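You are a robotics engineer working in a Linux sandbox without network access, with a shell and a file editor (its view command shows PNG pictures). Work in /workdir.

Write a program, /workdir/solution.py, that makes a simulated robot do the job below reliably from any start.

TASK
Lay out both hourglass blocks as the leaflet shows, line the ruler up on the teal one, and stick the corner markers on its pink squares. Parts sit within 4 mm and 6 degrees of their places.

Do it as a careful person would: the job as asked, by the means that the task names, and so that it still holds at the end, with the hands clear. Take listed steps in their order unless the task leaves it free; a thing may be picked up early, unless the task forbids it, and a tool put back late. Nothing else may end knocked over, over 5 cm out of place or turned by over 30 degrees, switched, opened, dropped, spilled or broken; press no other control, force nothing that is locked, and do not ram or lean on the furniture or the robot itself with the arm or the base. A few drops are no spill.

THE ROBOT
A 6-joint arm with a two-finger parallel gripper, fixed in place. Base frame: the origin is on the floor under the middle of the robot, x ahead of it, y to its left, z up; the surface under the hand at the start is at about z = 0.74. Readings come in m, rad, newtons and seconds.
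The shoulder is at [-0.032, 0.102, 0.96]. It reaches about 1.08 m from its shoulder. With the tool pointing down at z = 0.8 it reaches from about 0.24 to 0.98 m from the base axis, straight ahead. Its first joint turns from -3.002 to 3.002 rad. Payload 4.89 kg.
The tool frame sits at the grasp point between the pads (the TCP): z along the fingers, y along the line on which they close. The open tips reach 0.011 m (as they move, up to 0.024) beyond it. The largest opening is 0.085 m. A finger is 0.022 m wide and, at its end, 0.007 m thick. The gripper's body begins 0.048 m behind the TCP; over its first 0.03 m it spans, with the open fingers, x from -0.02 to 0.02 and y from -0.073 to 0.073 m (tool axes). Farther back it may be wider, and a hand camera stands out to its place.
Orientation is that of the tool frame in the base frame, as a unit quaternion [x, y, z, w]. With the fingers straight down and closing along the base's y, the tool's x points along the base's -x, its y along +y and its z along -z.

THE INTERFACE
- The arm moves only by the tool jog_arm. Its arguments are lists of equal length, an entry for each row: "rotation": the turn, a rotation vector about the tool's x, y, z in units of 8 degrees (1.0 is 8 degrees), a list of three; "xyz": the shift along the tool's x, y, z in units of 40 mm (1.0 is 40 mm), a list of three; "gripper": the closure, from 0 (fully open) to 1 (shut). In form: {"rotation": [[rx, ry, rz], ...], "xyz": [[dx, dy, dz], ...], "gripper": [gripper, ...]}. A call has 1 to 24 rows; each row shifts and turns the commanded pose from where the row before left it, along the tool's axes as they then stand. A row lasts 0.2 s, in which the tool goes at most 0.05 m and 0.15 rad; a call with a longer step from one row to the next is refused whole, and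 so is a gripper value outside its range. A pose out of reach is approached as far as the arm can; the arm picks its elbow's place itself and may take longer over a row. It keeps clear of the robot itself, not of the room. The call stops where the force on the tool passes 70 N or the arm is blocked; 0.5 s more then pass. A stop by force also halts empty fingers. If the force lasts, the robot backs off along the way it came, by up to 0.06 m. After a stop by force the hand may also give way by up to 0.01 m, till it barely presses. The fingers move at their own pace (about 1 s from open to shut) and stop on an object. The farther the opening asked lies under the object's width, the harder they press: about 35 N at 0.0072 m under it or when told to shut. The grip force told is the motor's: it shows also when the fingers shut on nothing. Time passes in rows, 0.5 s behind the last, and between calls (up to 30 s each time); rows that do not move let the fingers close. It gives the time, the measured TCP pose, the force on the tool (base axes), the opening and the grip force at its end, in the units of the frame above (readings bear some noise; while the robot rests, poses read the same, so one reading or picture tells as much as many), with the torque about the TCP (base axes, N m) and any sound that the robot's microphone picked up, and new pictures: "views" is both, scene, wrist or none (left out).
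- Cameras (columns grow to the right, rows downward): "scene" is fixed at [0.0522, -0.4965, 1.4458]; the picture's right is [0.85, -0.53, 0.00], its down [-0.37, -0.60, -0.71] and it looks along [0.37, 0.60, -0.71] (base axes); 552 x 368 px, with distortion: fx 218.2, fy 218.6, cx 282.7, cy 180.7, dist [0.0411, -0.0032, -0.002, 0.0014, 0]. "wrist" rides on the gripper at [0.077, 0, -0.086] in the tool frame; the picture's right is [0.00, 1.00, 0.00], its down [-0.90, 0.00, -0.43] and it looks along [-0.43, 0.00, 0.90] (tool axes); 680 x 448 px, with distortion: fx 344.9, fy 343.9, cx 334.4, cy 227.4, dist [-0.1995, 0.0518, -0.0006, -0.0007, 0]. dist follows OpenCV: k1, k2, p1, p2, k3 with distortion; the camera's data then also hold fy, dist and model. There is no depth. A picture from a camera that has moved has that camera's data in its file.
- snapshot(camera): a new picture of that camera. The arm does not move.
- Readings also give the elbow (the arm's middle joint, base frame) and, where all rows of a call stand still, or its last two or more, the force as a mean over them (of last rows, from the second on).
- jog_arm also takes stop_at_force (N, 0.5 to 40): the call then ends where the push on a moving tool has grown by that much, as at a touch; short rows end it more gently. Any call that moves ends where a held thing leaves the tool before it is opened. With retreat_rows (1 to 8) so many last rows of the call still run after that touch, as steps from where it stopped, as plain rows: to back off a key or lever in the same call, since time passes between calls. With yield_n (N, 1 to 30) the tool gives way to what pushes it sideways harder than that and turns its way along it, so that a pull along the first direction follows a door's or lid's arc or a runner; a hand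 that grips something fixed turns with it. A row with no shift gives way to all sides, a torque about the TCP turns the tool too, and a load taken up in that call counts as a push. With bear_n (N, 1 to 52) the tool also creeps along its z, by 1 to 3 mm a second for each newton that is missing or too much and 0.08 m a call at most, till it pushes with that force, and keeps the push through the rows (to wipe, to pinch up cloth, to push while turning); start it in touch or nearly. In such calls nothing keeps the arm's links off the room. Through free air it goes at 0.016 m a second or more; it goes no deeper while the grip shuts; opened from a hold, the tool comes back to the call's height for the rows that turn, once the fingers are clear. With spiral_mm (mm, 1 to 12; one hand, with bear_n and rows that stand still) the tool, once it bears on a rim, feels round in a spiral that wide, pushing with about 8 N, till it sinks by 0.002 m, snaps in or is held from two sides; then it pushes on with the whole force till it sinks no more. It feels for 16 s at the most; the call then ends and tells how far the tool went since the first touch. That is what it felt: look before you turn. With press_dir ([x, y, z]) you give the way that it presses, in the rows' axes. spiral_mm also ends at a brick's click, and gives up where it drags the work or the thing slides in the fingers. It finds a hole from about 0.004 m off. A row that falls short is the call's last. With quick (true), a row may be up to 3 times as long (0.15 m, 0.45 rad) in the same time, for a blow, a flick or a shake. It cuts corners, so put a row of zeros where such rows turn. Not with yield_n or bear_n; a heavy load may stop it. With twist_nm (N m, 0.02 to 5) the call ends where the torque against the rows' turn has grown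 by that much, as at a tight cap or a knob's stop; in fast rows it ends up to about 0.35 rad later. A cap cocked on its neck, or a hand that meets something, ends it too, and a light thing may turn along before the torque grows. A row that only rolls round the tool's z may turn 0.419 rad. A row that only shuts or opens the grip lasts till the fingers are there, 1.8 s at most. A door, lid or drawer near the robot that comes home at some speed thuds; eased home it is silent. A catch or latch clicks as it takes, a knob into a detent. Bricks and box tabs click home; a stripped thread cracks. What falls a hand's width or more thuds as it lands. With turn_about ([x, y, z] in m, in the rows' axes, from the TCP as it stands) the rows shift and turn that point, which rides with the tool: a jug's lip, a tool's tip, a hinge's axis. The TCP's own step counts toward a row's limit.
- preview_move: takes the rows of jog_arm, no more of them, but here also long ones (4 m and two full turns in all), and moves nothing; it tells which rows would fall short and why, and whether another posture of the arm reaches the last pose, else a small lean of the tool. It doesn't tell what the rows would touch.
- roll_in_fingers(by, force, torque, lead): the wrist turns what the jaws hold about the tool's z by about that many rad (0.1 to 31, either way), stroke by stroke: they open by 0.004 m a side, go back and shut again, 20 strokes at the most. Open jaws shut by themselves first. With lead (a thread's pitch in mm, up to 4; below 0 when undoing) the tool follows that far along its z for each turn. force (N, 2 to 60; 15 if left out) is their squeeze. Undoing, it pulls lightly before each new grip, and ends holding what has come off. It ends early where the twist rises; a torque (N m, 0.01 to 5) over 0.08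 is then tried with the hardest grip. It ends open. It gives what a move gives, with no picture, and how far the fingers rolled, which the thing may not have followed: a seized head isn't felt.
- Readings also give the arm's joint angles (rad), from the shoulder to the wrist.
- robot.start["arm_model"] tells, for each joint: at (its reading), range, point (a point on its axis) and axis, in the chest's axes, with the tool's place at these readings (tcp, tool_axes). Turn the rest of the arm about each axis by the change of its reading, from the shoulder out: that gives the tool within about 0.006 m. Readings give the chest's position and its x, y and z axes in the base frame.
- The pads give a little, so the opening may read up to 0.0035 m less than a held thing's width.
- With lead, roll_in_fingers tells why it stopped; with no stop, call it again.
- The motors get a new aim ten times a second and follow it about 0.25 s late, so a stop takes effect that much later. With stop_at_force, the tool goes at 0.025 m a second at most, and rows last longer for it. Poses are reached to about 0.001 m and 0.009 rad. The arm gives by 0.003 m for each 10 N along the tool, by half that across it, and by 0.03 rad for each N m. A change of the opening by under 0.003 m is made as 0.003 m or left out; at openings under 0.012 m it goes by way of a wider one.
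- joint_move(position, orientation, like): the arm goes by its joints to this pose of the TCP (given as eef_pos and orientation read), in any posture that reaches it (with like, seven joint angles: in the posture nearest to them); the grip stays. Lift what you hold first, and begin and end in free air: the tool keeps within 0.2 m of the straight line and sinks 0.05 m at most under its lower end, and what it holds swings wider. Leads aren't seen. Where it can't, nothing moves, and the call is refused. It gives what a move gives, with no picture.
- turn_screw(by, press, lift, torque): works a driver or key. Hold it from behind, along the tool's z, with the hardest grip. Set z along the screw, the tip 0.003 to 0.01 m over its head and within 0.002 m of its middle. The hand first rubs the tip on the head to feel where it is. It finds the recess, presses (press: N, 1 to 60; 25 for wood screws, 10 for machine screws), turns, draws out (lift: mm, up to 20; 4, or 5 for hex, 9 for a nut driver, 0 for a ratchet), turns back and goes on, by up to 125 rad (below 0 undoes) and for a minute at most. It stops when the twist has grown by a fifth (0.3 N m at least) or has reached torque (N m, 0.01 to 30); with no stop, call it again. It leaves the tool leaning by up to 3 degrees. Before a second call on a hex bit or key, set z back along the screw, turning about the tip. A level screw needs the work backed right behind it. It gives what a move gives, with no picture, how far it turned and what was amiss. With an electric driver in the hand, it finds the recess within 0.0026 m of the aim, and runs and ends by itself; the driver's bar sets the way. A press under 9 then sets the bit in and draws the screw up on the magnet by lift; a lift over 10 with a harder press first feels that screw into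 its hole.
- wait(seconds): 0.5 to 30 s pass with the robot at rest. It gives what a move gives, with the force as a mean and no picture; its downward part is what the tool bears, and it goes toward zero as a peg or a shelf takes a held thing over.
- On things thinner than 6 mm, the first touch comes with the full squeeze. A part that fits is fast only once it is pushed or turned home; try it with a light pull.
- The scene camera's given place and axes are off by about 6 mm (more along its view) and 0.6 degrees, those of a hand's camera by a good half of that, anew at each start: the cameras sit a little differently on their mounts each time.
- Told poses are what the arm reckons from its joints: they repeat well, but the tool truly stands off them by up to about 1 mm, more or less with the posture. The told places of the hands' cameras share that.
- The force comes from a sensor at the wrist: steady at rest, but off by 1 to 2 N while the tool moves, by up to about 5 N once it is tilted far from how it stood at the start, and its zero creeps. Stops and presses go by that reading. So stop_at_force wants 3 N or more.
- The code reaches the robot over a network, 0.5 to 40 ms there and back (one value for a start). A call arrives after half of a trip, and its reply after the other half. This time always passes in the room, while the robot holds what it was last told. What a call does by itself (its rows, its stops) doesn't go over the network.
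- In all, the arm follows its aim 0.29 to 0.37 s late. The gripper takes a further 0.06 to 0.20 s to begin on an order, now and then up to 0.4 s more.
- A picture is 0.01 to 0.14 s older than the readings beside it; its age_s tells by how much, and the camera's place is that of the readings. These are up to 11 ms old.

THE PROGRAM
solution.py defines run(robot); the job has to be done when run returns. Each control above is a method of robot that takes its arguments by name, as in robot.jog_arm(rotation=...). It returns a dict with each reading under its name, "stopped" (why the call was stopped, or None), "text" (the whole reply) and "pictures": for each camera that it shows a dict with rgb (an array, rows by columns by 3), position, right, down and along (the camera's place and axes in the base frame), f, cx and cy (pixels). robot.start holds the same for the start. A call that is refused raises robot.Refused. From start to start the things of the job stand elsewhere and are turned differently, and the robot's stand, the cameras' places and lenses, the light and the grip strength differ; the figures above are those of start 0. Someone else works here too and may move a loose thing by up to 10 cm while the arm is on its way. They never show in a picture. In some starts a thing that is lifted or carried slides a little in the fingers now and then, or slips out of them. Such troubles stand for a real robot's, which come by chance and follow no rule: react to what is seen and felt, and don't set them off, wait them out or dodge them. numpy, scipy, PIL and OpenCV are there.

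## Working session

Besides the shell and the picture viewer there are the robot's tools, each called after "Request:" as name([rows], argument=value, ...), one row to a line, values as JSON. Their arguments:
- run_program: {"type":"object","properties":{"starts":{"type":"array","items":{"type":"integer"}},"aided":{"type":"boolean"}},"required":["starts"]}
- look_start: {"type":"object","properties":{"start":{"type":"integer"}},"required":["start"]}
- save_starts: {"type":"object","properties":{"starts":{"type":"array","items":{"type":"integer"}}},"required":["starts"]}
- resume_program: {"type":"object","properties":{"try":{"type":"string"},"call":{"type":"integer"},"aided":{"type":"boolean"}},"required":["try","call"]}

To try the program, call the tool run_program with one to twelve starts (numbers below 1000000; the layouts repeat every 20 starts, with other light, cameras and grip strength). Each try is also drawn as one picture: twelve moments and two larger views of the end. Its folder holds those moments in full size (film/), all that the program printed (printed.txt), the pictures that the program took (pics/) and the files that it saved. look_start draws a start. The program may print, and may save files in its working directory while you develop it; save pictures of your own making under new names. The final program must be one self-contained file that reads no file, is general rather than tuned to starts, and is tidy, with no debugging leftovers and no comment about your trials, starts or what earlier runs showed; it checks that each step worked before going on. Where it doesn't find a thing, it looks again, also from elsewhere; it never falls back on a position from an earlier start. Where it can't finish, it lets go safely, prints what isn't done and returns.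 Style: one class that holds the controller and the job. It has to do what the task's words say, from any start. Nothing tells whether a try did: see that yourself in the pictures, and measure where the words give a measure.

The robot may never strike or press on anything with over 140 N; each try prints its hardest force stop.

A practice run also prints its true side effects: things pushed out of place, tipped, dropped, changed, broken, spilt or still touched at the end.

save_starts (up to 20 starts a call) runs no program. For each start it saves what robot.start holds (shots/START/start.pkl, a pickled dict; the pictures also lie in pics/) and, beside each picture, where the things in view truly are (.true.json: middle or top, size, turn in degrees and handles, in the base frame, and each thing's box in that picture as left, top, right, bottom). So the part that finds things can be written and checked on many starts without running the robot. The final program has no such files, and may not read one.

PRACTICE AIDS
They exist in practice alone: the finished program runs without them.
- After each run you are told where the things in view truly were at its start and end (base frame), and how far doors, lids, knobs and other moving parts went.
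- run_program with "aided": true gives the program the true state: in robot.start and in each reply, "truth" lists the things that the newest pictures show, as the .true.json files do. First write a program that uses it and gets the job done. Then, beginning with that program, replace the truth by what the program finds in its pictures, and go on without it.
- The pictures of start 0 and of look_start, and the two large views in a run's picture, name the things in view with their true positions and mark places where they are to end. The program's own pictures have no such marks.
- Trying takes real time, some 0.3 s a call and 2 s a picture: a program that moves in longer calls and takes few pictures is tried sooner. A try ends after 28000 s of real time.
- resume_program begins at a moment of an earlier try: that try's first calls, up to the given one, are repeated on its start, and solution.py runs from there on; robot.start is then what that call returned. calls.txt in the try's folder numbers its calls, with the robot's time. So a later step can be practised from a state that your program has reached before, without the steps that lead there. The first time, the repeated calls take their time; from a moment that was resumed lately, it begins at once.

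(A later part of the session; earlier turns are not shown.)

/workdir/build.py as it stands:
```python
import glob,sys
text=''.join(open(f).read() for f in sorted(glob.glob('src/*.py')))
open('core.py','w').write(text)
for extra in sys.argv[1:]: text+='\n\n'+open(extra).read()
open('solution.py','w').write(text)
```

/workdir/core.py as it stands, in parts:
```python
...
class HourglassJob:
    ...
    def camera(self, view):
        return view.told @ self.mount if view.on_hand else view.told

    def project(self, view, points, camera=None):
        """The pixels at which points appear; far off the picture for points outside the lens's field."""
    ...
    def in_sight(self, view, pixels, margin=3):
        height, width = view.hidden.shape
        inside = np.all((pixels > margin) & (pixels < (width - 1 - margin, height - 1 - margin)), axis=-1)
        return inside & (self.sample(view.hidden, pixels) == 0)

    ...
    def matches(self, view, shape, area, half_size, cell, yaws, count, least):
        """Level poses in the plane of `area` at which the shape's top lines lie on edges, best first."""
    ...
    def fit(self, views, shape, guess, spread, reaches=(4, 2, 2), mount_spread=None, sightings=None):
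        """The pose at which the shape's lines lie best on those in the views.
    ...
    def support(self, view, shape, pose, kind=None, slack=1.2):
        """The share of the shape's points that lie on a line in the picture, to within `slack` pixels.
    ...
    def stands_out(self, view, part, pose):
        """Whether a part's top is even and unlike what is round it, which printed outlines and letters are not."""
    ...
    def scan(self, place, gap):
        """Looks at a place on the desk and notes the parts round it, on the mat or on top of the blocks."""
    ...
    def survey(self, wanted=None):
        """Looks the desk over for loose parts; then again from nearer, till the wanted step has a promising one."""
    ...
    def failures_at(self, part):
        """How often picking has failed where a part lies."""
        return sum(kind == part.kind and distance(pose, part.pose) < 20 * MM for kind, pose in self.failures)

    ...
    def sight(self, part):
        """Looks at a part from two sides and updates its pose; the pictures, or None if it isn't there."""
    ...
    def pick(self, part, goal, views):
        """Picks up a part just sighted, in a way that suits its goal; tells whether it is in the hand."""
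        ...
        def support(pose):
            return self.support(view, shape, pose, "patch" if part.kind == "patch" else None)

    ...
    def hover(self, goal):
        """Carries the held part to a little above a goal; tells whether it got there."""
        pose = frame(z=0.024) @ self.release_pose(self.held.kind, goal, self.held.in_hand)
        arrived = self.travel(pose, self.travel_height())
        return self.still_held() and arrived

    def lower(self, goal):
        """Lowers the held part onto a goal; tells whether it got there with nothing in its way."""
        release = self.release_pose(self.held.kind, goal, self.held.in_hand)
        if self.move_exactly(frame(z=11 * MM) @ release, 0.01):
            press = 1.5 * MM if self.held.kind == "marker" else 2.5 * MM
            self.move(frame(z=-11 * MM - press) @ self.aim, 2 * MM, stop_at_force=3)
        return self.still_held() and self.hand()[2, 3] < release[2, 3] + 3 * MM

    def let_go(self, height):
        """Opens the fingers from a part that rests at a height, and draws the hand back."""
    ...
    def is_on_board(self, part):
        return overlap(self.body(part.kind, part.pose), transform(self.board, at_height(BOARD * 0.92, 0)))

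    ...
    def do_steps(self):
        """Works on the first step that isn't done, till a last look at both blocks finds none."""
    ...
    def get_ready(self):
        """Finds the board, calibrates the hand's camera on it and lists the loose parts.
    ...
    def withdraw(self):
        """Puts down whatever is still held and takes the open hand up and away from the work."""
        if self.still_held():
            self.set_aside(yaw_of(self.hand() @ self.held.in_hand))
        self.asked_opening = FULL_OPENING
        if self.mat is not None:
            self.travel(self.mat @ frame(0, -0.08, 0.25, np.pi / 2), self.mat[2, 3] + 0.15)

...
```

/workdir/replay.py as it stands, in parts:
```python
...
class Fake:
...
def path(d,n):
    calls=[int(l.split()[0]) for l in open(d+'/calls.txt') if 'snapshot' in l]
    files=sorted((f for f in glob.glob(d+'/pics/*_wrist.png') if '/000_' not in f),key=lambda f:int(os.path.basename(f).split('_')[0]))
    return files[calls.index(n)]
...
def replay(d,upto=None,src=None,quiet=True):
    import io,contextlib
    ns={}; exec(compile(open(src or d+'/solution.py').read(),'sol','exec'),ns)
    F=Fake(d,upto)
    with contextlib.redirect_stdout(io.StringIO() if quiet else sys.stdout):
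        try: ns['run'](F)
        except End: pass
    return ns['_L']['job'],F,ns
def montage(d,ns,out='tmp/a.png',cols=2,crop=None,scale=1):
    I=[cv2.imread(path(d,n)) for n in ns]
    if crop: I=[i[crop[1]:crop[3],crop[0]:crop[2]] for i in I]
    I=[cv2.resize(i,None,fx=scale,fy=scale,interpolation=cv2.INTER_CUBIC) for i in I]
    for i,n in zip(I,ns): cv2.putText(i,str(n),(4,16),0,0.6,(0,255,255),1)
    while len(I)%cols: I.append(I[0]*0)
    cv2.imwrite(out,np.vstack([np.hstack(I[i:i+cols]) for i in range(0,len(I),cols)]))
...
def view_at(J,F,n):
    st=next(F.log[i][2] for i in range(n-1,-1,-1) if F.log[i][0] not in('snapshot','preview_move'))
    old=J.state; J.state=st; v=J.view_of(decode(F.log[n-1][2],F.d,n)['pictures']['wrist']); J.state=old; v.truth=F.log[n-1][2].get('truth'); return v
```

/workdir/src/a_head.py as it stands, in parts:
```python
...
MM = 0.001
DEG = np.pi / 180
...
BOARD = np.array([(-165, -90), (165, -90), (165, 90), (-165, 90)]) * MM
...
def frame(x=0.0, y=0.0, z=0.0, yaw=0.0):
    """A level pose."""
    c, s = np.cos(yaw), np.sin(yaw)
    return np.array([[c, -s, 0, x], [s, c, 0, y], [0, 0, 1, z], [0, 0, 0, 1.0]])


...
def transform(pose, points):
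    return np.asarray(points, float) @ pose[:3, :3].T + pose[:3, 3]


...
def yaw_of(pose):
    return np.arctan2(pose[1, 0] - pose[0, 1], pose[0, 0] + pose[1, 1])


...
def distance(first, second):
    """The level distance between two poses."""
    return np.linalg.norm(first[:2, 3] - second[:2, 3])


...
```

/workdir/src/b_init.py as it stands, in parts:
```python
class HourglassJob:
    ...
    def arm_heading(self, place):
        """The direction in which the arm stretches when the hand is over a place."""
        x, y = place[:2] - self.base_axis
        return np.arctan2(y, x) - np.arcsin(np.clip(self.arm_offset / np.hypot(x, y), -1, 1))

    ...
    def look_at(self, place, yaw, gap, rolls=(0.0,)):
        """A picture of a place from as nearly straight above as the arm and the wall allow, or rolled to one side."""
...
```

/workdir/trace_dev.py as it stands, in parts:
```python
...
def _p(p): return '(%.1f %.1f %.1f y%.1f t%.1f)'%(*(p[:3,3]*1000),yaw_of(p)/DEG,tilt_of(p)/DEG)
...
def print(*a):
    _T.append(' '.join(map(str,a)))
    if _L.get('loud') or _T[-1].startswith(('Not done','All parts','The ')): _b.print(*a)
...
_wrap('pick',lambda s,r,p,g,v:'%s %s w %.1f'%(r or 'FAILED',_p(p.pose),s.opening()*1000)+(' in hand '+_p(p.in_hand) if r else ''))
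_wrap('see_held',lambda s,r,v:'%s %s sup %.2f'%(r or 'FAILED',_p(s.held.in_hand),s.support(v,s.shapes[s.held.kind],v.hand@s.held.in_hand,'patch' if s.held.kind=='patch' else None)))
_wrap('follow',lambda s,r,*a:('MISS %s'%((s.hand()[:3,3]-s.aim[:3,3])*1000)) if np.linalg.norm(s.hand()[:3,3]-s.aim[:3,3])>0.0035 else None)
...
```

Request:
run_program(starts=[0,6,9,15,3,10], aided=true)

```text
start 0: the program ran to its end; ended at 1061 s after 816 calls; force stops 0; side effects: none; picture: runs/035_start0/film.png
truly, at the start (base frame, m): gridded layout board middle [0.573, 0.322, 0.756], turned -45.0 degrees; white triangle patch middle [0.43, 0.494, 0.752], turned 45.0 degrees; navy triangle patch middle [0.169, 0.478, 0.752], turned 117.0 degrees; white triangle patch middle [0.731, -0.08, 0.752], turned 57.0 degrees; navy triangle patch middle [0.395, 0.21, 0.752], turned -69.0 degrees; teal triangle patch middle [0.364, 0.56, 0.752], turned 45.0 degrees; white triangle patch middle [0.653, 0.038, 0.752], turned -152.0 degrees; teal triangle patch middle [0.31, 0.36, 0.752], turned 104.0 degrees; white triangle patch middle [0.506, 0.134, 0.752], turned -108.0 degrees; knobbed square ruler middle [0.834, 0.111, 0.761], turned 76.0 degrees; white corner marker middle [0.35, 0.462, 0.752], turned 117.0 degrees; white corner marker middle [0.377, 0.658, 0.752], turned -144.0 degrees; white corner marker middle [0.28, 0.632, 0.749], turned -45.0 degrees; brown project board middle [0.535, 0.283, 0.744], turned -45.0 degrees; hourglass blocks leaflet middle [0.735, 0.512, 0.873], turned -45.0 degrees
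truly, at the end (base frame, m): gridded layout board middle [0.574, 0.322, 0.756], turned -45.0 degrees; white triangle patch middle [0.647, 0.267, 0.764], turned -135.0 degrees; navy triangle patch middle [0.538, 0.377, 0.764], turned -134.0 degrees; white triangle patch middle [0.497, 0.378, 0.764], turned 136.0 degrees; navy triangle patch middle [0.497, 0.419, 0.764], turned 46.0 degrees; teal triangle patch middle [0.606, 0.266, 0.764], turned 135.0 degrees; white triangle patch middle [0.538, 0.418, 0.764], turned -45.0 degrees; teal triangle patch middle [0.647, 0.309, 0.764], turned -45.0 degrees; white triangle patch middle [0.607, 0.308, 0.764], turned 45.0 degrees; knobbed square ruler middle [0.627, 0.262, 0.781], turned -45.0 degrees; white corner marker middle [0.708, 0.274, 0.775], turned 135.0 degrees; white corner marker middle [0.627, 0.194, 0.775], turned 45.0 degrees; white corner marker middle [0.546, 0.275, 0.775], turned -135.0 degrees; brown project board middle [0.535, 0.283, 0.744], turned -45.0 degrees; hourglass blocks leaflet middle [0.735, 0.512, 0.873], turned -45.0 degrees
0 spot 1 # 376 stood ([0.482, 0.321, 0.769], 15.0, 90) [('upended', 5)]
1 spot 4 # 478 stood ([0.598, 0.271, 0.78], 44.0, 90) [('patch', 14), ('upended', 4)]
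2 spot 7 # 584 stood ([0.61, 0.307, 0.78], -133.0, 90) [('patch', 7)]
All parts are in their places.

start 6: the program ran to its end; ended at 2013 s after 1633 calls; force stops 0; side effects: none; picture: runs/035_start6/film.png
truly, at the start (base frame, m): gridded layout board middle [0.573, 0.18, 0.756], turned -45.0 degrees; white triangle patch middle [0.43, 0.352, 0.752], turned 45.0 degrees; navy triangle patch middle [0.231, 0.459, 0.749], turned -140.0 degrees; white triangle patch middle [0.765, -0.166, 0.752], turned -43.0 degrees; navy triangle patch middle [0.43, 0.112, 0.752], turned -50.0 degrees; teal triangle patch middle [0.364, 0.418, 0.752], turned 45.0 degrees; white triangle patch middle [0.635, -0.079, 0.752], turned -135.0 degrees; teal triangle patch middle [0.29, 0.155, 0.75], turned 14.0 degrees; white triangle patch middle [0.523, -0.038, 0.752], turned 90.0 degrees; knobbed square ruler middle [0.846, 0.002, 0.761], turned 136.0 degrees; white corner marker middle [0.351, 0.536, 0.752], turned 124.0 degrees; white corner marker middle [0.166, 0.376, 0.749], turned 134.0 degrees; white corner marker middle [0.238, 0.225, 0.752], turned -52.0 degrees; brown project board middle [0.535, 0.141, 0.744], turned -45.0 degrees
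truly, at the end (base frame, m): gridded layout board middle [0.574, 0.181, 0.756], turned -45.0 degrees; white triangle patch middle [0.496, 0.235, 0.764], turned 135.0 degrees; navy triangle patch middle [0.538, 0.235, 0.764], turned -135.0 degrees; white triangle patch middle [0.537, 0.277, 0.764], turned -45.0 degrees; navy triangle patch middle [0.496, 0.276, 0.764], turned 45.0 degrees; teal triangle patch middle [0.606, 0.125, 0.764], turned 135.0 degrees; white triangle patch middle [0.647, 0.125, 0.764], turned -135.0 degrees; teal triangle patch middle [0.647, 0.167, 0.764], turned -45.0 degrees; white triangle patch middle [0.605, 0.167, 0.764], turned 45.0 degrees; knobbed square ruler middle [0.627, 0.118, 0.781], turned -45.0 degrees; white corner marker middle [0.628, 0.051, 0.775], turned 135.0 degrees; white corner marker middle [0.708, 0.132, 0.775], turned -45.0 degrees; white corner marker middle [0.541, 0.28, 0.777], turned -145.0 degrees; brown project board middle [0.535, 0.141, 0.744], turned -45.0 degrees; hourglass blocks leaflet middle [0.718, 0.36, 0.873], turned -49.0 degrees
0 spot 3 # 399 stood ([0.541, 0.28, 0.777], -145.0, 90) [('patch', 5)]
1 spot 6 # 481 stood ([0.562, 0.192, 0.769], -166.0, 90) [('upended', 3)]
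no stand
Not done: corner marker 3.

start 9: the program ran to its end; ended at 971 s after 743 calls; force stops 0; side effects: none; picture: runs/035_start9/film.png
truly, at the start (base frame, m): gridded layout board middle [0.529, 0.156, 0.756], turned -45.0 degrees; white triangle patch middle [0.387, 0.329, 0.752], turned 45.0 degrees; navy triangle patch middle [0.179, 0.305, 0.752], turned 102.0 degrees; white triangle patch middle [0.689, -0.237, 0.752], turned -129.0 degrees; navy triangle patch middle [0.347, 0.126, 0.752], turned 125.0 degrees; teal triangle patch middle [0.321, 0.395, 0.752], turned 45.0 degrees; white triangle patch middle [0.606, -0.126, 0.752], turned 48.0 degrees; teal triangle patch middle [0.264, 0.214, 0.752], turned 65.0 degrees; white triangle patch middle [0.431, -0.049, 0.752], turned 17.0 degrees; knobbed square ruler middle [0.742, -0.042, 0.761], turned -45.0 degrees; white corner marker middle [0.278, 0.475, 0.752], turned -116.0 degrees; white corner marker middle [0.343, 0.494, 0.75], turned -72.0 degrees; white corner marker middle [0.186, 0.465, 0.744], turned -115.0 degrees; brown project board middle [0.49, 0.117, 0.744], turned -45.0 degrees
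truly, at the end (base frame, m): gridded layout board middle [0.529, 0.156, 0.756], turned -45.0 degrees; white triangle patch middle [0.602, 0.1, 0.764], turned -136.0 degrees; navy triangle patch middle [0.452, 0.252, 0.764], turned 45.0 degrees; white triangle patch middle [0.561, 0.142, 0.764], turned 44.0 degrees; navy triangle patch middle [0.494, 0.21, 0.764], turned -136.0 degrees; teal triangle patch middle [0.561, 0.1, 0.764], turned 134.0 degrees; white triangle patch middle [0.452, 0.21, 0.764], turned 134.0 degrees; teal triangle patch middle [0.603, 0.142, 0.764], turned -45.0 degrees; white triangle patch middle [0.494, 0.252, 0.764], turned -45.0 degrees; knobbed square ruler middle [0.582, 0.094, 0.781], turned -45.0 degrees; white corner marker middle [0.662, 0.106, 0.775], turned 135.0 degrees; white corner marker middle [0.501, 0.107, 0.775], turned -45.0 degrees; white corner marker middle [0.581, 0.026, 0.775], turned -45.0 degrees; brown project board middle [0.49, 0.117, 0.744], turned -45.0 degrees; hourglass blocks leaflet middle [0.76, 0.268, 0.873], turned -45.0 degrees
The patch slipped out of the fingers.
0 spot 2 # 386 stood ([0.448, 0.255, 0.777], -164.0, 90) [('patch', 3), ('upended', 6)]
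1 spot 5 # 495 stood ([0.629, 0.117, 0.78], 28.0, 90) []
2 spot 0 # 656 stood ([0.306, 0.458, 0.757], 15.0, 90) [('upended', 3)]
The marker slipped out of the fingers.
All parts are in their places.

start 15: the program ran to its end; ended at 861 s after 668 calls; force stops 0; side effects: none; picture: runs/035_start15/film.png
truly, at the start (base frame, m): gridded layout board middle [0.624, 0.341, 0.756], turned -44.0 degrees; white triangle patch middle [0.478, 0.512, 0.752], turned 46.0 degrees; navy triangle patch middle [0.29, 0.538, 0.752], turned 134.0 degrees; white triangle patch middle [0.739, -0.029, 0.752], turned 144.0 degrees; navy triangle patch middle [0.492, 0.231, 0.752], turned 52.0 degrees; teal triangle patch middle [0.362, 0.63, 0.752], turned -22.0 degrees; white triangle patch middle [0.776, 0.172, 0.752], turned -130.0 degrees; teal triangle patch middle [0.334, 0.385, 0.752], turned -112.0 degrees; white triangle patch middle [0.603, 0.149, 0.752], turned -58.0 degrees; knobbed square ruler middle [0.931, 0.133, 0.761], turned 131.0 degrees; white corner marker middle [0.436, 0.673, 0.75], turned -16.0 degrees; white corner marker middle [0.479, 0.629, 0.75], turned 74.0 degrees; white corner marker middle [0.195, 0.501, 0.752], turned 124.0 degrees
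truly, at the end (base frame, m): gridded layout board middle [0.624, 0.342, 0.756], turned -44.0 degrees; white triangle patch middle [0.697, 0.288, 0.764], turned -134.0 degrees; navy triangle patch middle [0.587, 0.397, 0.764], turned -135.0 degrees; white triangle patch middle [0.656, 0.329, 0.764], turned 46.0 degrees; navy triangle patch middle [0.545, 0.437, 0.764], turned 46.0 degrees; teal triangle patch middle [0.656, 0.286, 0.764], turned 136.0 degrees; white triangle patch middle [0.587, 0.437, 0.764], turned -44.0 degrees; teal triangle patch middle [0.698, 0.329, 0.764], turned -45.0 degrees; white triangle patch middle [0.546, 0.396, 0.764], turned 136.0 degrees; knobbed square ruler middle [0.677, 0.281, 0.781], turned -44.0 degrees; white corner marker middle [0.758, 0.293, 0.775], turned 45.0 degrees; white corner marker middle [0.678, 0.213, 0.775], turned 45.0 degrees; white corner marker middle [0.596, 0.293, 0.775], turned -135.0 degrees; brown project board middle [0.585, 0.302, 0.744], turned -44.0 degrees; hourglass blocks leaflet middle [0.83, 0.477, 0.873], turned -42.0 degrees
0 spot 2 # 378 stood ([0.54, 0.44, 0.777], 112.0, 90) [('patch', 4), ('upended', 3)]
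1 spot 5 # 485 stood ([0.724, 0.305, 0.78], 95.0, 90) []
no stand
All parts are in their places.

start 3: the program ran to its end; ended at 956 s after 709 calls; force stops 0; side effects: none; picture: runs/035_start3/film.png
truly, at the start (base frame, m): gridded layout board middle [0.68, 0.286, 0.756], turned -45.0 degrees; white triangle patch middle [0.536, 0.458, 0.752], turned 45.0 degrees; navy triangle patch middle [0.355, 0.434, 0.752], turned -135.0 degrees; white triangle patch middle [0.873, -0.096, 0.752], turned -75.0 degrees; navy triangle patch middle [0.51, 0.186, 0.752], turned -64.0 degrees; teal triangle patch middle [0.458, 0.649, 0.752], turned 110.0 degrees; white triangle patch middle [0.762, -0.023, 0.752], turned -158.0 degrees; teal triangle patch middle [0.405, 0.277, 0.752], turned 101.0 degrees; white triangle patch middle [0.625, 0.112, 0.752], turned -45.0 degrees; knobbed square ruler middle [0.976, 0.143, 0.761], turned -47.0 degrees; white corner marker middle [0.319, 0.517, 0.752], turned -32.0 degrees; white corner marker middle [0.267, 0.387, 0.748], turned -127.0 degrees; white corner marker middle [0.25, 0.422, 0.752], turned 127.0 degrees
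truly, at the end (base frame, m): gridded layout board middle [0.68, 0.287, 0.756], turned -45.0 degrees; white triangle patch middle [0.753, 0.231, 0.764], turned -135.0 degrees; navy triangle patch middle [0.643, 0.341, 0.764], turned -135.0 degrees; white triangle patch middle [0.712, 0.273, 0.764], turned 45.0 degrees; navy triangle patch middle [0.602, 0.383, 0.764], turned 45.0 degrees; teal triangle patch middle [0.712, 0.231, 0.764], turned 136.0 degrees; white triangle patch middle [0.644, 0.383, 0.764], turned -45.0 degrees; teal triangle patch middle [0.753, 0.274, 0.764], turned -45.0 degrees; white triangle patch middle [0.602, 0.342, 0.764], turned 135.0 degrees; knobbed square ruler middle [0.732, 0.226, 0.781], turned -45.0 degrees; white corner marker middle [0.814, 0.238, 0.775], turned 135.0 degrees; white corner marker middle [0.651, 0.238, 0.775], turned -135.0 degrees; white corner marker middle [0.731, 0.158, 0.775], turned 135.0 degrees; brown project board middle [0.641, 0.248, 0.744], turned -45.0 degrees; hourglass blocks leaflet middle [0.843, 0.471, 0.873], turned -40.0 degrees
0 spot 4 # 388 stood ([0.699, 0.24, 0.78], -88.0, 90) [('patch', 13), ('upended', 3)]
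1 spot 7 # 515 stood ([0.72, 0.267, 0.78], -139.0, 90) [('patch', 8)]
no stand
All parts are in their places.

start 10: the program ran to its end; ended at 2572 s after 2269 calls; force stops 0; side effects: none; picture: runs/035_start10/film.png
truly, at the start (base frame, m): gridded layout board middle [0.68, 0.286, 0.756], turned -45.0 degrees; white triangle patch middle [0.536, 0.458, 0.752], turned 45.0 degrees; navy triangle patch middle [0.355, 0.434, 0.752], turned -135.0 degrees; white triangle patch middle [0.878, -0.104, 0.752], turned 1.0 degrees; navy triangle patch middle [0.483, 0.184, 0.752], turned -77.0 degrees; teal triangle patch middle [0.471, 0.644, 0.752], turned 100.0 degrees; white triangle patch middle [0.71, -0.001, 0.752], turned 58.0 degrees; teal triangle patch middle [0.398, 0.339, 0.752], turned 130.0 degrees; white triangle patch middle [0.585, 0.116, 0.752], turned 30.0 degrees; knobbed square ruler middle [0.969, 0.107, 0.761], turned 27.0 degrees; white corner marker middle [0.298, 0.491, 0.752], turned 48.0 degrees; white corner marker middle [0.45, 0.517, 0.752], turned 158.0 degrees; brown project board middle [0.641, 0.247, 0.744], turned -45.0 degrees
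truly, at the end (base frame, m): gridded layout board middle [0.68, 0.287, 0.756], turned -45.0 degrees; white triangle patch middle [0.602, 0.341, 0.764], turned 135.0 degrees; navy triangle patch middle [0.644, 0.341, 0.764], turned -135.0 degrees; white triangle patch middle [0.644, 0.383, 0.764], turned -45.0 degrees; navy triangle patch middle [0.602, 0.383, 0.764], turned 45.0 degrees; teal triangle patch middle [0.754, 0.273, 0.764], turned -45.0 degrees; white triangle patch middle [0.754, 0.231, 0.764], turned -135.0 degrees; teal triangle patch middle [0.712, 0.231, 0.764], turned 136.0 degrees; white triangle patch middle [0.713, 0.273, 0.764], turned 45.0 degrees; knobbed square ruler middle [0.733, 0.226, 0.781], turned -45.0 degrees; white corner marker middle [0.814, 0.239, 0.775], turned 45.0 degrees; white corner marker middle [0.733, 0.158, 0.775], turned -45.0 degrees; white corner marker middle [0.647, 0.386, 0.777], turned 36.0 degrees; brown project board middle [0.641, 0.248, 0.744], turned -45.0 degrees; hourglass blocks leaflet middle [0.805, 0.52, 0.873], turned -50.0 degrees
The patch slipped out of the fingers.
The patch slipped out of the fingers.
0 spot 3 # 438 stood ([0.647, 0.386, 0.777], 36.0, 90) [('patch', 4)]
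1 spot 6 # 518 stood ([0.643, 0.323, 0.777], 54.0, 90) [('upended', 31)]
The marker slipped out of the fingers.
no stand
Not done: corner marker 3.
```

```bash
cd /workdir && cat > tmp/dbg_up.py <<'E'
import sys; sys.path.insert(0,'.')
from replay import *
import numpy as np
C=[]
for d,n,P in (('runs/035_start6',399,(.541,.280)),('runs/035_start10',438,(.647,.386))):
    J,F,ns=replay(d,n); globals().update({k:v for k,v in ns.items() if not k.startswith('__') and k not in('print','run')})
    pickle.dump((J.mount,J.board,J.mat,[(p.kind,p.colour,p.pose,p.step is not None) for p in J.parts]),open('tmp/w_%s.pkl'%d.split('start')[1],'wb'))
    F2=Fake(d); snaps=[i+1 for i in range(n-8,len(F2.log)) if F2.log[i][0]=='snapshot']
    area=frame(*P,J.board[2,3]+0.008,yaw_of(J.mat)); k=0
    for s in snaps:
        v=view_at(J,F2,s); px=J.project(v,transform(area,(0,0,0.01)))
        if not J.in_sight(v,px[None],30)[0]: continue
        dist=np.linalg.norm(J.camera(v)[:3,3]-area[:3,3])
        if dist>0.36: continue
        x,y=px.round().astype(int); c=cv2.resize(v.rgb[y-30:y+30,x-30:x+30,::-1].astype(np.uint8),None,fx=4,fy=4,interpolation=cv2.INTER_CUBIC); cv2.putText(c,'%d %.2f'%(s,dist),(4,16),0,0.5,(0,0,255),1); C.append(c)
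        G=J.matches(v,J.shapes['upended'],J.board@frame(z=0.008),BOARD[2],1.2*MM,np.arange(0,180,10)*DEG,400,0.15)
        for i,g in [(i,g) for i,g in enumerate(G) if distance(g,area)<0.006][:1]:
            pose=J.fit([v],J.shapes['upended'],g,(0.005,0.005,0.004,0.1,0.1,0.1),(6,4,2,2))
            part=SimpleNamespace(kind='upended',colour='white',pose=pose,step=None)
            print(d[-7:],s,'rank',i,len(G),_p(pose),'sup %.2f'%J.support(v,J.shapes['upended'],pose,'upended'),J.stands_out(v,part,pose))
        k+=1
        if k==10: break
while len(C)%5: C.append(C[0]*0)
cv2.imwrite('tmp/a.png',np.vstack([np.hstack(C[i:i+5]) for i in range(0,len(C),5)]))
E
timeout 570 python3 tmp/dbg_up.py
```

```text
_start6 396 rank 4 286 (540.9 281.0 765.3 y15.9 t0.3) sup 1.00 False
_start6 399 rank 30 303 (541.3 281.1 765.6 y15.0 t1.7) sup 1.00 False
_start6 426 rank 49 259 (541.0 282.3 765.1 y13.7 t2.0) sup 1.00 True
_start6 429 rank 31 225 (539.0 280.0 767.2 y17.5 t5.7) sup 1.00 False
_start6 432 rank 52 267 (541.2 282.1 765.3 y14.3 t1.5) sup 1.00 True
_start6 478 rank 28 280 (541.1 282.0 765.1 y15.3 t0.9) sup 1.00 False
_start6 481 rank 61 285 (541.0 282.1 765.6 y14.2 t1.9) sup 1.00 True
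_start6 484 rank 11 169 (542.1 279.3 766.6 y15.3 t5.9) sup 1.00 False
_start6 487 rank 15 164 (541.5 282.1 765.9 y16.5 t0.4) sup 0.86 False
_start6 506 rank 10 51 (540.3 281.2 767.5 y15.3 t0.8) sup 0.14 True
start10 435 rank 14 290 (647.0 386.9 766.1 y22.0 t0.5) sup 1.00 False
start10 438 rank 27 279 (647.1 387.1 766.4 y21.7 t1.8) sup 1.00 False
start10 462 rank 62 257 (646.0 388.4 765.2 y23.0 t1.9) sup 1.00 True
start10 465 rank 50 230 (647.7 386.5 765.0 y22.0 t0.5) sup 1.00 False
start10 468 rank 50 256 (646.1 388.3 765.6 y22.9 t1.7) sup 1.00 True
start10 515 rank 19 260 (647.2 387.7 766.2 y22.7 t0.3) sup 1.00 False
start10 518 rank 49 272 (646.7 388.1 766.3 y23.6 t1.2) sup 1.00 True
start10 521 rank 20 204 (647.7 388.0 764.0 y22.5 t0.4) sup 1.00 False
start10 524 rank 8 167 (647.8 387.3 766.3 y21.5 t1.8) sup 0.86 False
start10 540 rank 11 54 (644.9 386.4 770.0 y23.4 t2.2) sup 0.00 True
```

View /workdir/tmp/a.png

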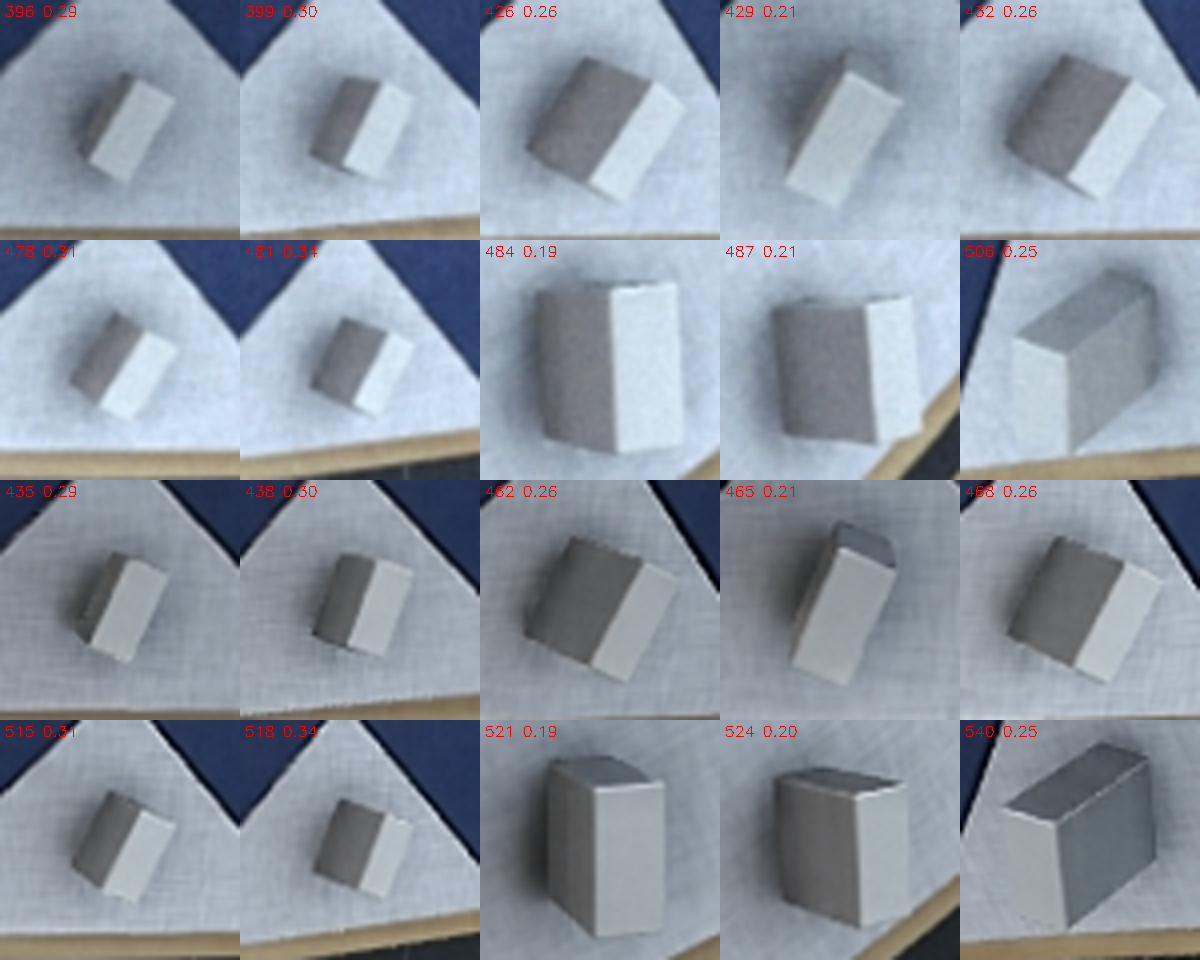

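```bash
cd /workdir && cat > exp_ww.py <<'E'
def _main(j):
    j.get_ready(); steps=j.steps; k=int(abs(j.board[1,3])*1e4)
    B=lambda x,y,z,yaw:j.board@frame(x*MM,y*MM,z*MM,yaw*DEG)
    goals=[B(-92+k%7,47,8,k%90),B(-95+k%9,-24,8,(k*3)%90),B(26,8+k%11,11,(k*7)%90)]
    j.steps=steps[:9]; j.do_steps(); j.steps=steps; out=[]
    for g in goals:
        for _ in range(3):
            ms=[p for p in j.parts if p.kind=='marker' and not j.is_on_board(p)]
            if not ms: j.survey(); continue
            p=min(ms,key=lambda p:j.failures_at(p)-p.support); v=j.sight(p)
            if v and j.pick(p,g,v) and j.hover(g):
                j.lower(g)
                if j.held: j.let_go(g[2,3]); out.append(p.pose); break
            while j.unsearched: j.scan(j.unsearched.pop(),0.3)
    n0=_L['n']
    for x,y in ((0,0),(-0.1,0.03),(-0.15,-0.06),(0.06,-0.05)):
        for rolls in ((0.0,),(15*DEG,-15*DEG)): j.look_at(transform(j.mat,(x,y,0)),yaw_of(j.mat)+np.pi/2,0.3,rolls)
    for g in out:
        for rolls in ((0.0,),(20*DEG,)): j.look_at(g[:3,3],j.arm_heading(g[:3,3]),0.17,rolls)
    _pk.dump((n0,out,j.mount,j.board,j.mat,[(p.kind,p.colour,p.pose) for p in j.parts if p.step]),open('ww.pkl','wb'))
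    j.withdraw()
E
python3 build.py trace_dev.py exp_ww.py
```

```text
(no output)
```

Request:
run_program(starts=[1,2,7,18,101,104], aided=true)

```text
start 1: the program ran to its end; ended at 585 s after 479 calls; force stops 0; side effects: none; picture: runs/036_start1/film.png
truly, at the start (base frame, m): gridded layout board middle [0.498, 0.254, 0.756], turned -46.0 degrees; white triangle patch middle [0.354, 0.441, 0.752], turned 59.0 degrees; navy triangle patch middle [0.176, 0.406, 0.752], turned -136.0 degrees; white triangle patch middle [0.678, -0.131, 0.752], turned -44.0 degrees; navy triangle patch middle [0.308, 0.237, 0.752], turned -58.0 degrees; teal triangle patch middle [0.292, 0.495, 0.752], turned 44.0 degrees; white triangle patch middle [0.558, -0.042, 0.752], turned -125.0 degrees; teal triangle patch middle [0.241, 0.339, 0.752], turned -136.0 degrees; white triangle patch middle [0.387, 0.099, 0.752], turned 114.0 degrees; knobbed square ruler middle [0.778, -0.016, 0.761], turned -44.0 degrees; white corner marker middle [0.216, 0.237, 0.751], turned -176.0 degrees; white corner marker middle [0.079, 0.427, 0.752], turned 131.0 degrees; hourglass blocks leaflet middle [0.645, 0.461, 0.873], turned -54.0 degrees; brown project board middle [0.459, 0.216, 0.744], turned -46.0 degrees
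truly, at the end (base frame, m): gridded layout board middle [0.499, 0.255, 0.756], turned -46.0 degrees; white triangle patch middle [0.571, 0.198, 0.764], turned -136.0 degrees; navy triangle patch middle [0.463, 0.31, 0.764], turned -136.0 degrees; white triangle patch middle [0.464, 0.351, 0.764], turned -46.0 degrees; navy triangle patch middle [0.422, 0.352, 0.764], turned 44.0 degrees; teal triangle patch middle [0.572, 0.24, 0.764], turned -46.0 degrees; white triangle patch middle [0.423, 0.309, 0.764], turned 134.0 degrees; teal triangle patch middle [0.53, 0.199, 0.764], turned 135.0 degrees; white triangle patch middle [0.531, 0.24, 0.764], turned 44.0 degrees; knobbed square ruler middle [0.55, 0.193, 0.781], turned -46.0 degrees; white corner marker middle [0.523, 0.241, 0.775], turned -154.0 degrees; white corner marker middle [0.419, 0.303, 0.772], turned 113.0 degrees; white corner marker middle [0.47, 0.353, 0.772], turned -113.0 degrees; brown project board middle [0.459, 0.216, 0.744], turned -46.0 degrees; hourglass blocks leaflet middle [0.645, 0.461, 0.873], turned -54.0 degrees
The patch slipped out of the fingers.

start 2: the program ran to its end; ended at 568 s after 455 calls; force stops 0; side effects: none; picture: runs/036_start2/film.png
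truly, at the start (base frame, m): gridded layout board middle [0.636, 0.26, 0.756], turned -44.0 degrees; white triangle patch middle [0.49, 0.43, 0.752], turned 46.0 degrees; navy triangle patch middle [0.37, 0.462, 0.752], turned -136.0 degrees; white triangle patch middle [0.815, -0.12, 0.752], turned 76.0 degrees; navy triangle patch middle [0.461, 0.161, 0.752], turned -151.0 degrees; teal triangle patch middle [0.414, 0.578, 0.752], turned 121.0 degrees; white triangle patch middle [0.681, -0.026, 0.752], turned -158.0 degrees; teal triangle patch middle [0.378, 0.305, 0.752], turned -49.0 degrees; white triangle patch middle [0.578, 0.071, 0.752], turned 162.0 degrees; knobbed square ruler middle [0.922, 0.058, 0.761], turned 75.0 degrees; white corner marker middle [0.478, 0.514, 0.752], turned 94.0 degrees; white corner marker middle [0.204, 0.427, 0.75], turned -23.0 degrees; white corner marker middle [0.267, 0.439, 0.752], turned 63.0 degrees
truly, at the end (base frame, m): gridded layout board middle [0.636, 0.261, 0.756], turned -44.0 degrees; white triangle patch middle [0.711, 0.207, 0.764], turned -134.0 degrees; navy triangle patch middle [0.557, 0.355, 0.764], turned 46.0 degrees; white triangle patch middle [0.669, 0.248, 0.764], turned 46.0 degrees; navy triangle patch middle [0.6, 0.315, 0.764], turned -135.0 degrees; teal triangle patch middle [0.669, 0.206, 0.764], turned 136.0 degrees; white triangle patch middle [0.599, 0.356, 0.764], turned -44.0 degrees; teal triangle patch middle [0.71, 0.248, 0.764], turned -44.0 degrees; white triangle patch middle [0.558, 0.314, 0.764], turned 136.0 degrees; knobbed square ruler middle [0.69, 0.2, 0.781], turned -44.0 degrees; white corner marker middle [0.604, 0.357, 0.772], turned 131.0 degrees; white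 corner marker middle [0.667, 0.255, 0.775], turned 11.0 degrees; white corner marker middle [0.553, 0.307, 0.772], turned 31.0 degrees; brown project board middle [0.598, 0.221, 0.744], turned -44.0 degrees; hourglass blocks leaflet middle [0.785, 0.459, 0.873], turned -44.0 degrees

start 7: the program ran to its end; ended at 532 s after 420 calls; force stops 0; side effects: none; picture: runs/036_start7/film.png
truly, at the start (base frame, m): gridded layout board middle [0.538, 0.357, 0.756], turned -45.0 degrees; white triangle patch middle [0.394, 0.529, 0.752], turned 45.0 degrees; navy triangle patch middle [0.195, 0.487, 0.752], turned 57.0 degrees; white triangle patch middle [0.754, -0.031, 0.751], turned -33.0 degrees; navy triangle patch middle [0.373, 0.289, 0.752], turned 171.0 degrees; teal triangle patch middle [0.333, 0.571, 0.752], turned 45.0 degrees; white triangle patch middle [0.629, -0.051, 0.749], turned -43.0 degrees; teal triangle patch middle [0.28, 0.439, 0.752], turned -135.0 degrees; white triangle patch middle [0.474, 0.168, 0.752], turned -49.0 degrees; knobbed square ruler middle [0.844, 0.145, 0.761], turned -10.0 degrees; white corner marker middle [0.282, 0.671, 0.752], turned -149.0 degrees; white corner marker middle [0.325, 0.371, 0.752], turned -20.0 degrees; white corner marker middle [0.379, 0.667, 0.75], turned -152.0 degrees; brown project board middle [0.499, 0.318, 0.744], turned -45.0 degrees; hourglass blocks leaflet middle [0.724, 0.532, 0.873], turned -51.0 degrees
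truly, at the end (base frame, m): gridded layout board middle [0.538, 0.358, 0.756], turned -45.0 degrees; white triangle patch middle [0.612, 0.302, 0.764], turned -135.0 degrees; navy triangle patch middle [0.46, 0.454, 0.764], turned 45.0 degrees; white triangle patch middle [0.461, 0.412, 0.764], turned 135.0 degrees; navy triangle patch middle [0.502, 0.412, 0.764], turned -135.0 degrees; teal triangle patch middle [0.612, 0.344, 0.764], turned -45.0 degrees; white triangle patch middle [0.501, 0.453, 0.764], turned -45.0 degrees; teal triangle patch middle [0.57, 0.302, 0.764], turned 135.0 degrees; white triangle patch middle [0.57, 0.344, 0.764], turned 45.0 degrees; knobbed square ruler middle [0.59, 0.296, 0.781], turned -45.0 degrees; white corner marker middle [0.454, 0.406, 0.772], turned -122.0 degrees; white corner marker middle [0.508, 0.453, 0.772], turned -71.0 degrees; white corner marker middle [0.568, 0.352, 0.775], turned -136.0 degrees; brown project board middle [0.499, 0.318, 0.744], turned -45.0 degrees; hourglass blocks leaflet middle [0.724, 0.532, 0.873], turned -51.0 degrees

start 18: the program ran to its end; ended at 547 s after 414 calls; force stops 0; side effects: none; picture: runs/036_start18/film.png
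truly, at the start (base frame, m): gridded layout board middle [0.506, 0.328, 0.756], turned -45.0 degrees; white triangle patch middle [0.361, 0.499, 0.752], turned 45.0 degrees; navy triangle patch middle [0.072, 0.456, 0.752], turned -32.0 degrees; white triangle patch middle [0.724, -0.045, 0.753], turned -160.0 degrees; navy triangle patch middle [0.321, 0.201, 0.75], turned -84.0 degrees; teal triangle patch middle [0.315, 0.663, 0.752], turned 143.0 degrees; white triangle patch middle [0.53, 0.029, 0.752], turned 94.0 degrees; teal triangle patch middle [0.247, 0.409, 0.752], turned -135.0 degrees; white triangle patch middle [0.429, 0.118, 0.752], turned -39.0 degrees; knobbed square ruler middle [0.795, 0.121, 0.761], turned 45.0 degrees; white corner marker middle [0.26, 0.521, 0.752], turned 69.0 degrees; white corner marker middle [0.278, 0.32, 0.752], turned 140.0 degrees; white corner marker middle [0.164, 0.5, 0.752], turned -77.0 degrees; brown project board middle [0.467, 0.289, 0.744], turned -45.0 degrees
truly, at the end (base frame, m): gridded layout board middle [0.506, 0.328, 0.756], turned -45.0 degrees; white triangle patch middle [0.469, 0.424, 0.764], turned -45.0 degrees; navy triangle patch middle [0.47, 0.383, 0.764], turned -135.0 degrees; white triangle patch middle [0.538, 0.314, 0.764], turned 45.0 degrees; navy triangle patch middle [0.428, 0.424, 0.764], turned 46.0 degrees; teal triangle patch middle [0.538, 0.272, 0.764], turned 136.0 degrees; white triangle patch middle [0.58, 0.273, 0.764], turned -135.0 degrees; teal triangle patch middle [0.58, 0.315, 0.764], turned -45.0 degrees; white triangle patch middle [0.428, 0.382, 0.764], turned 135.0 degrees; knobbed square ruler middle [0.559, 0.268, 0.781], turned -45.0 degrees;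 white corner marker middle [0.532, 0.319, 0.775], turned -14.0 degrees; white corner marker middle [0.473, 0.426, 0.772], turned 88.0 degrees; white corner marker middle [0.426, 0.373, 0.772], turned 174.0 degrees; brown project board middle [0.467, 0.289, 0.744], turned -45.0 degrees; hourglass blocks leaflet middle [0.638, 0.531, 0.873], turned -48.0 degrees

start 101: the program ran to its end; ended at 534 s after 425 calls; force stops 0; side effects: none; picture: runs/036_start101/film.png
truly, at the start (base frame, m): gridded layout board middle [0.498, 0.254, 0.756], turned -46.0 degrees; white triangle patch middle [0.354, 0.441, 0.752], turned 59.0 degrees; navy triangle patch middle [0.176, 0.406, 0.752], turned -136.0 degrees; white triangle patch middle [0.678, -0.131, 0.752], turned -44.0 degrees; navy triangle patch middle [0.308, 0.237, 0.752], turned -58.0 degrees; teal triangle patch middle [0.292, 0.495, 0.752], turned 44.0 degrees; white triangle patch middle [0.558, -0.042, 0.752], turned -125.0 degrees; teal triangle patch middle [0.241, 0.339, 0.752], turned -136.0 degrees; white triangle patch middle [0.387, 0.099, 0.752], turned 114.0 degrees; knobbed square ruler middle [0.778, -0.016, 0.761], turned -44.0 degrees; white corner marker middle [0.216, 0.237, 0.751], turned -176.0 degrees; white corner marker middle [0.079, 0.427, 0.752], turned 131.0 degrees; hourglass blocks leaflet middle [0.645, 0.461, 0.873], turned -54.0 degrees; brown project board middle [0.459, 0.216, 0.744], turned -46.0 degrees
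truly, at the end (base frame, m): gridded layout board middle [0.499, 0.255, 0.756], turned -46.0 degrees; white triangle patch middle [0.571, 0.198, 0.764], turned -136.0 degrees; navy triangle patch middle [0.464, 0.309, 0.764], turned -136.0 degrees; white triangle patch middle [0.422, 0.309, 0.764], turned 134.0 degrees; navy triangle patch middle [0.422, 0.351, 0.764], turned 44.0 degrees; teal triangle patch middle [0.572, 0.24, 0.764], turned -46.0 degrees; white triangle patch middle [0.53, 0.24, 0.764], turned 44.0 degrees; teal triangle patch middle [0.53, 0.199, 0.764], turned 134.0 degrees; white triangle patch middle [0.465, 0.35, 0.764], turned -46.0 degrees; knobbed square ruler middle [0.551, 0.192, 0.781], turned -46.0 degrees; white corner marker middle [0.468, 0.347, 0.772], turned -111.0 degrees; white corner marker middle [0.418, 0.302, 0.772], turned 114.0 degrees; white corner marker middle [0.524, 0.243, 0.775], turned -155.0 degrees; brown project board middle [0.459, 0.216, 0.744], turned -46.0 degrees; hourglass blocks leaflet middle [0.645, 0.461, 0.873], turned -54.0 degrees

start 104: the program ran to its end; ended at 512 s after 414 calls; force stops 0; side effects: none; picture: runs/036_start104/film.png
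truly, at the start (base frame, m): gridded layout board middle [0.644, 0.251, 0.756], turned -45.0 degrees; white triangle patch middle [0.5, 0.423, 0.752], turned 45.0 degrees; navy triangle patch middle [0.236, 0.394, 0.752], turned -66.0 degrees; white triangle patch middle [0.798, -0.134, 0.752], turned 174.0 degrees; navy triangle patch middle [0.434, 0.163, 0.752], turned 137.0 degrees; teal triangle patch middle [0.425, 0.536, 0.752], turned -53.0 degrees; white triangle patch middle [0.661, -0.04, 0.752], turned 94.0 degrees; teal triangle patch middle [0.386, 0.333, 0.752], turned -135.0 degrees; white triangle patch middle [0.59, 0.077, 0.752], turned -45.0 degrees; knobbed square ruler middle [0.943, 0.038, 0.761], turned 25.0 degrees; white corner marker middle [0.445, 0.264, 0.752], turned -176.0 degrees; white corner marker middle [0.322, 0.424, 0.752], turned 60.0 degrees; white corner marker middle [0.342, 0.509, 0.752], turned 73.0 degrees
truly, at the end (base frame, m): gridded layout board middle [0.644, 0.251, 0.756], turned -45.0 degrees; white triangle patch middle [0.567, 0.305, 0.764], turned 135.0 degrees; navy triangle patch middle [0.566, 0.347, 0.764], turned 45.0 degrees; white triangle patch middle [0.607, 0.347, 0.764], turned -45.0 degrees; navy triangle patch middle [0.608, 0.306, 0.764], turned -135.0 degrees; teal triangle patch middle [0.717, 0.237, 0.764], turned -45.0 degrees; white triangle patch middle [0.718, 0.196, 0.764], turned -135.0 degrees; teal triangle patch middle [0.676, 0.196, 0.764], turned 135.0 degrees; white triangle patch middle [0.676, 0.238, 0.764], turned 45.0 degrees; knobbed square ruler middle [0.697, 0.191, 0.781], turned -45.0 degrees; white corner marker middle [0.614, 0.346, 0.772], turned -145.0 degrees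; white corner marker middle [0.67, 0.24, 0.775], turned -25.0 degrees; white corner marker middle [0.566, 0.295, 0.772], turned 15.0 degrees; brown project board middle [0.605, 0.212, 0.744], turned -45.0 degrees; hourglass blocks leaflet middle [0.841, 0.43, 0.873], turned -32.0 degrees
```

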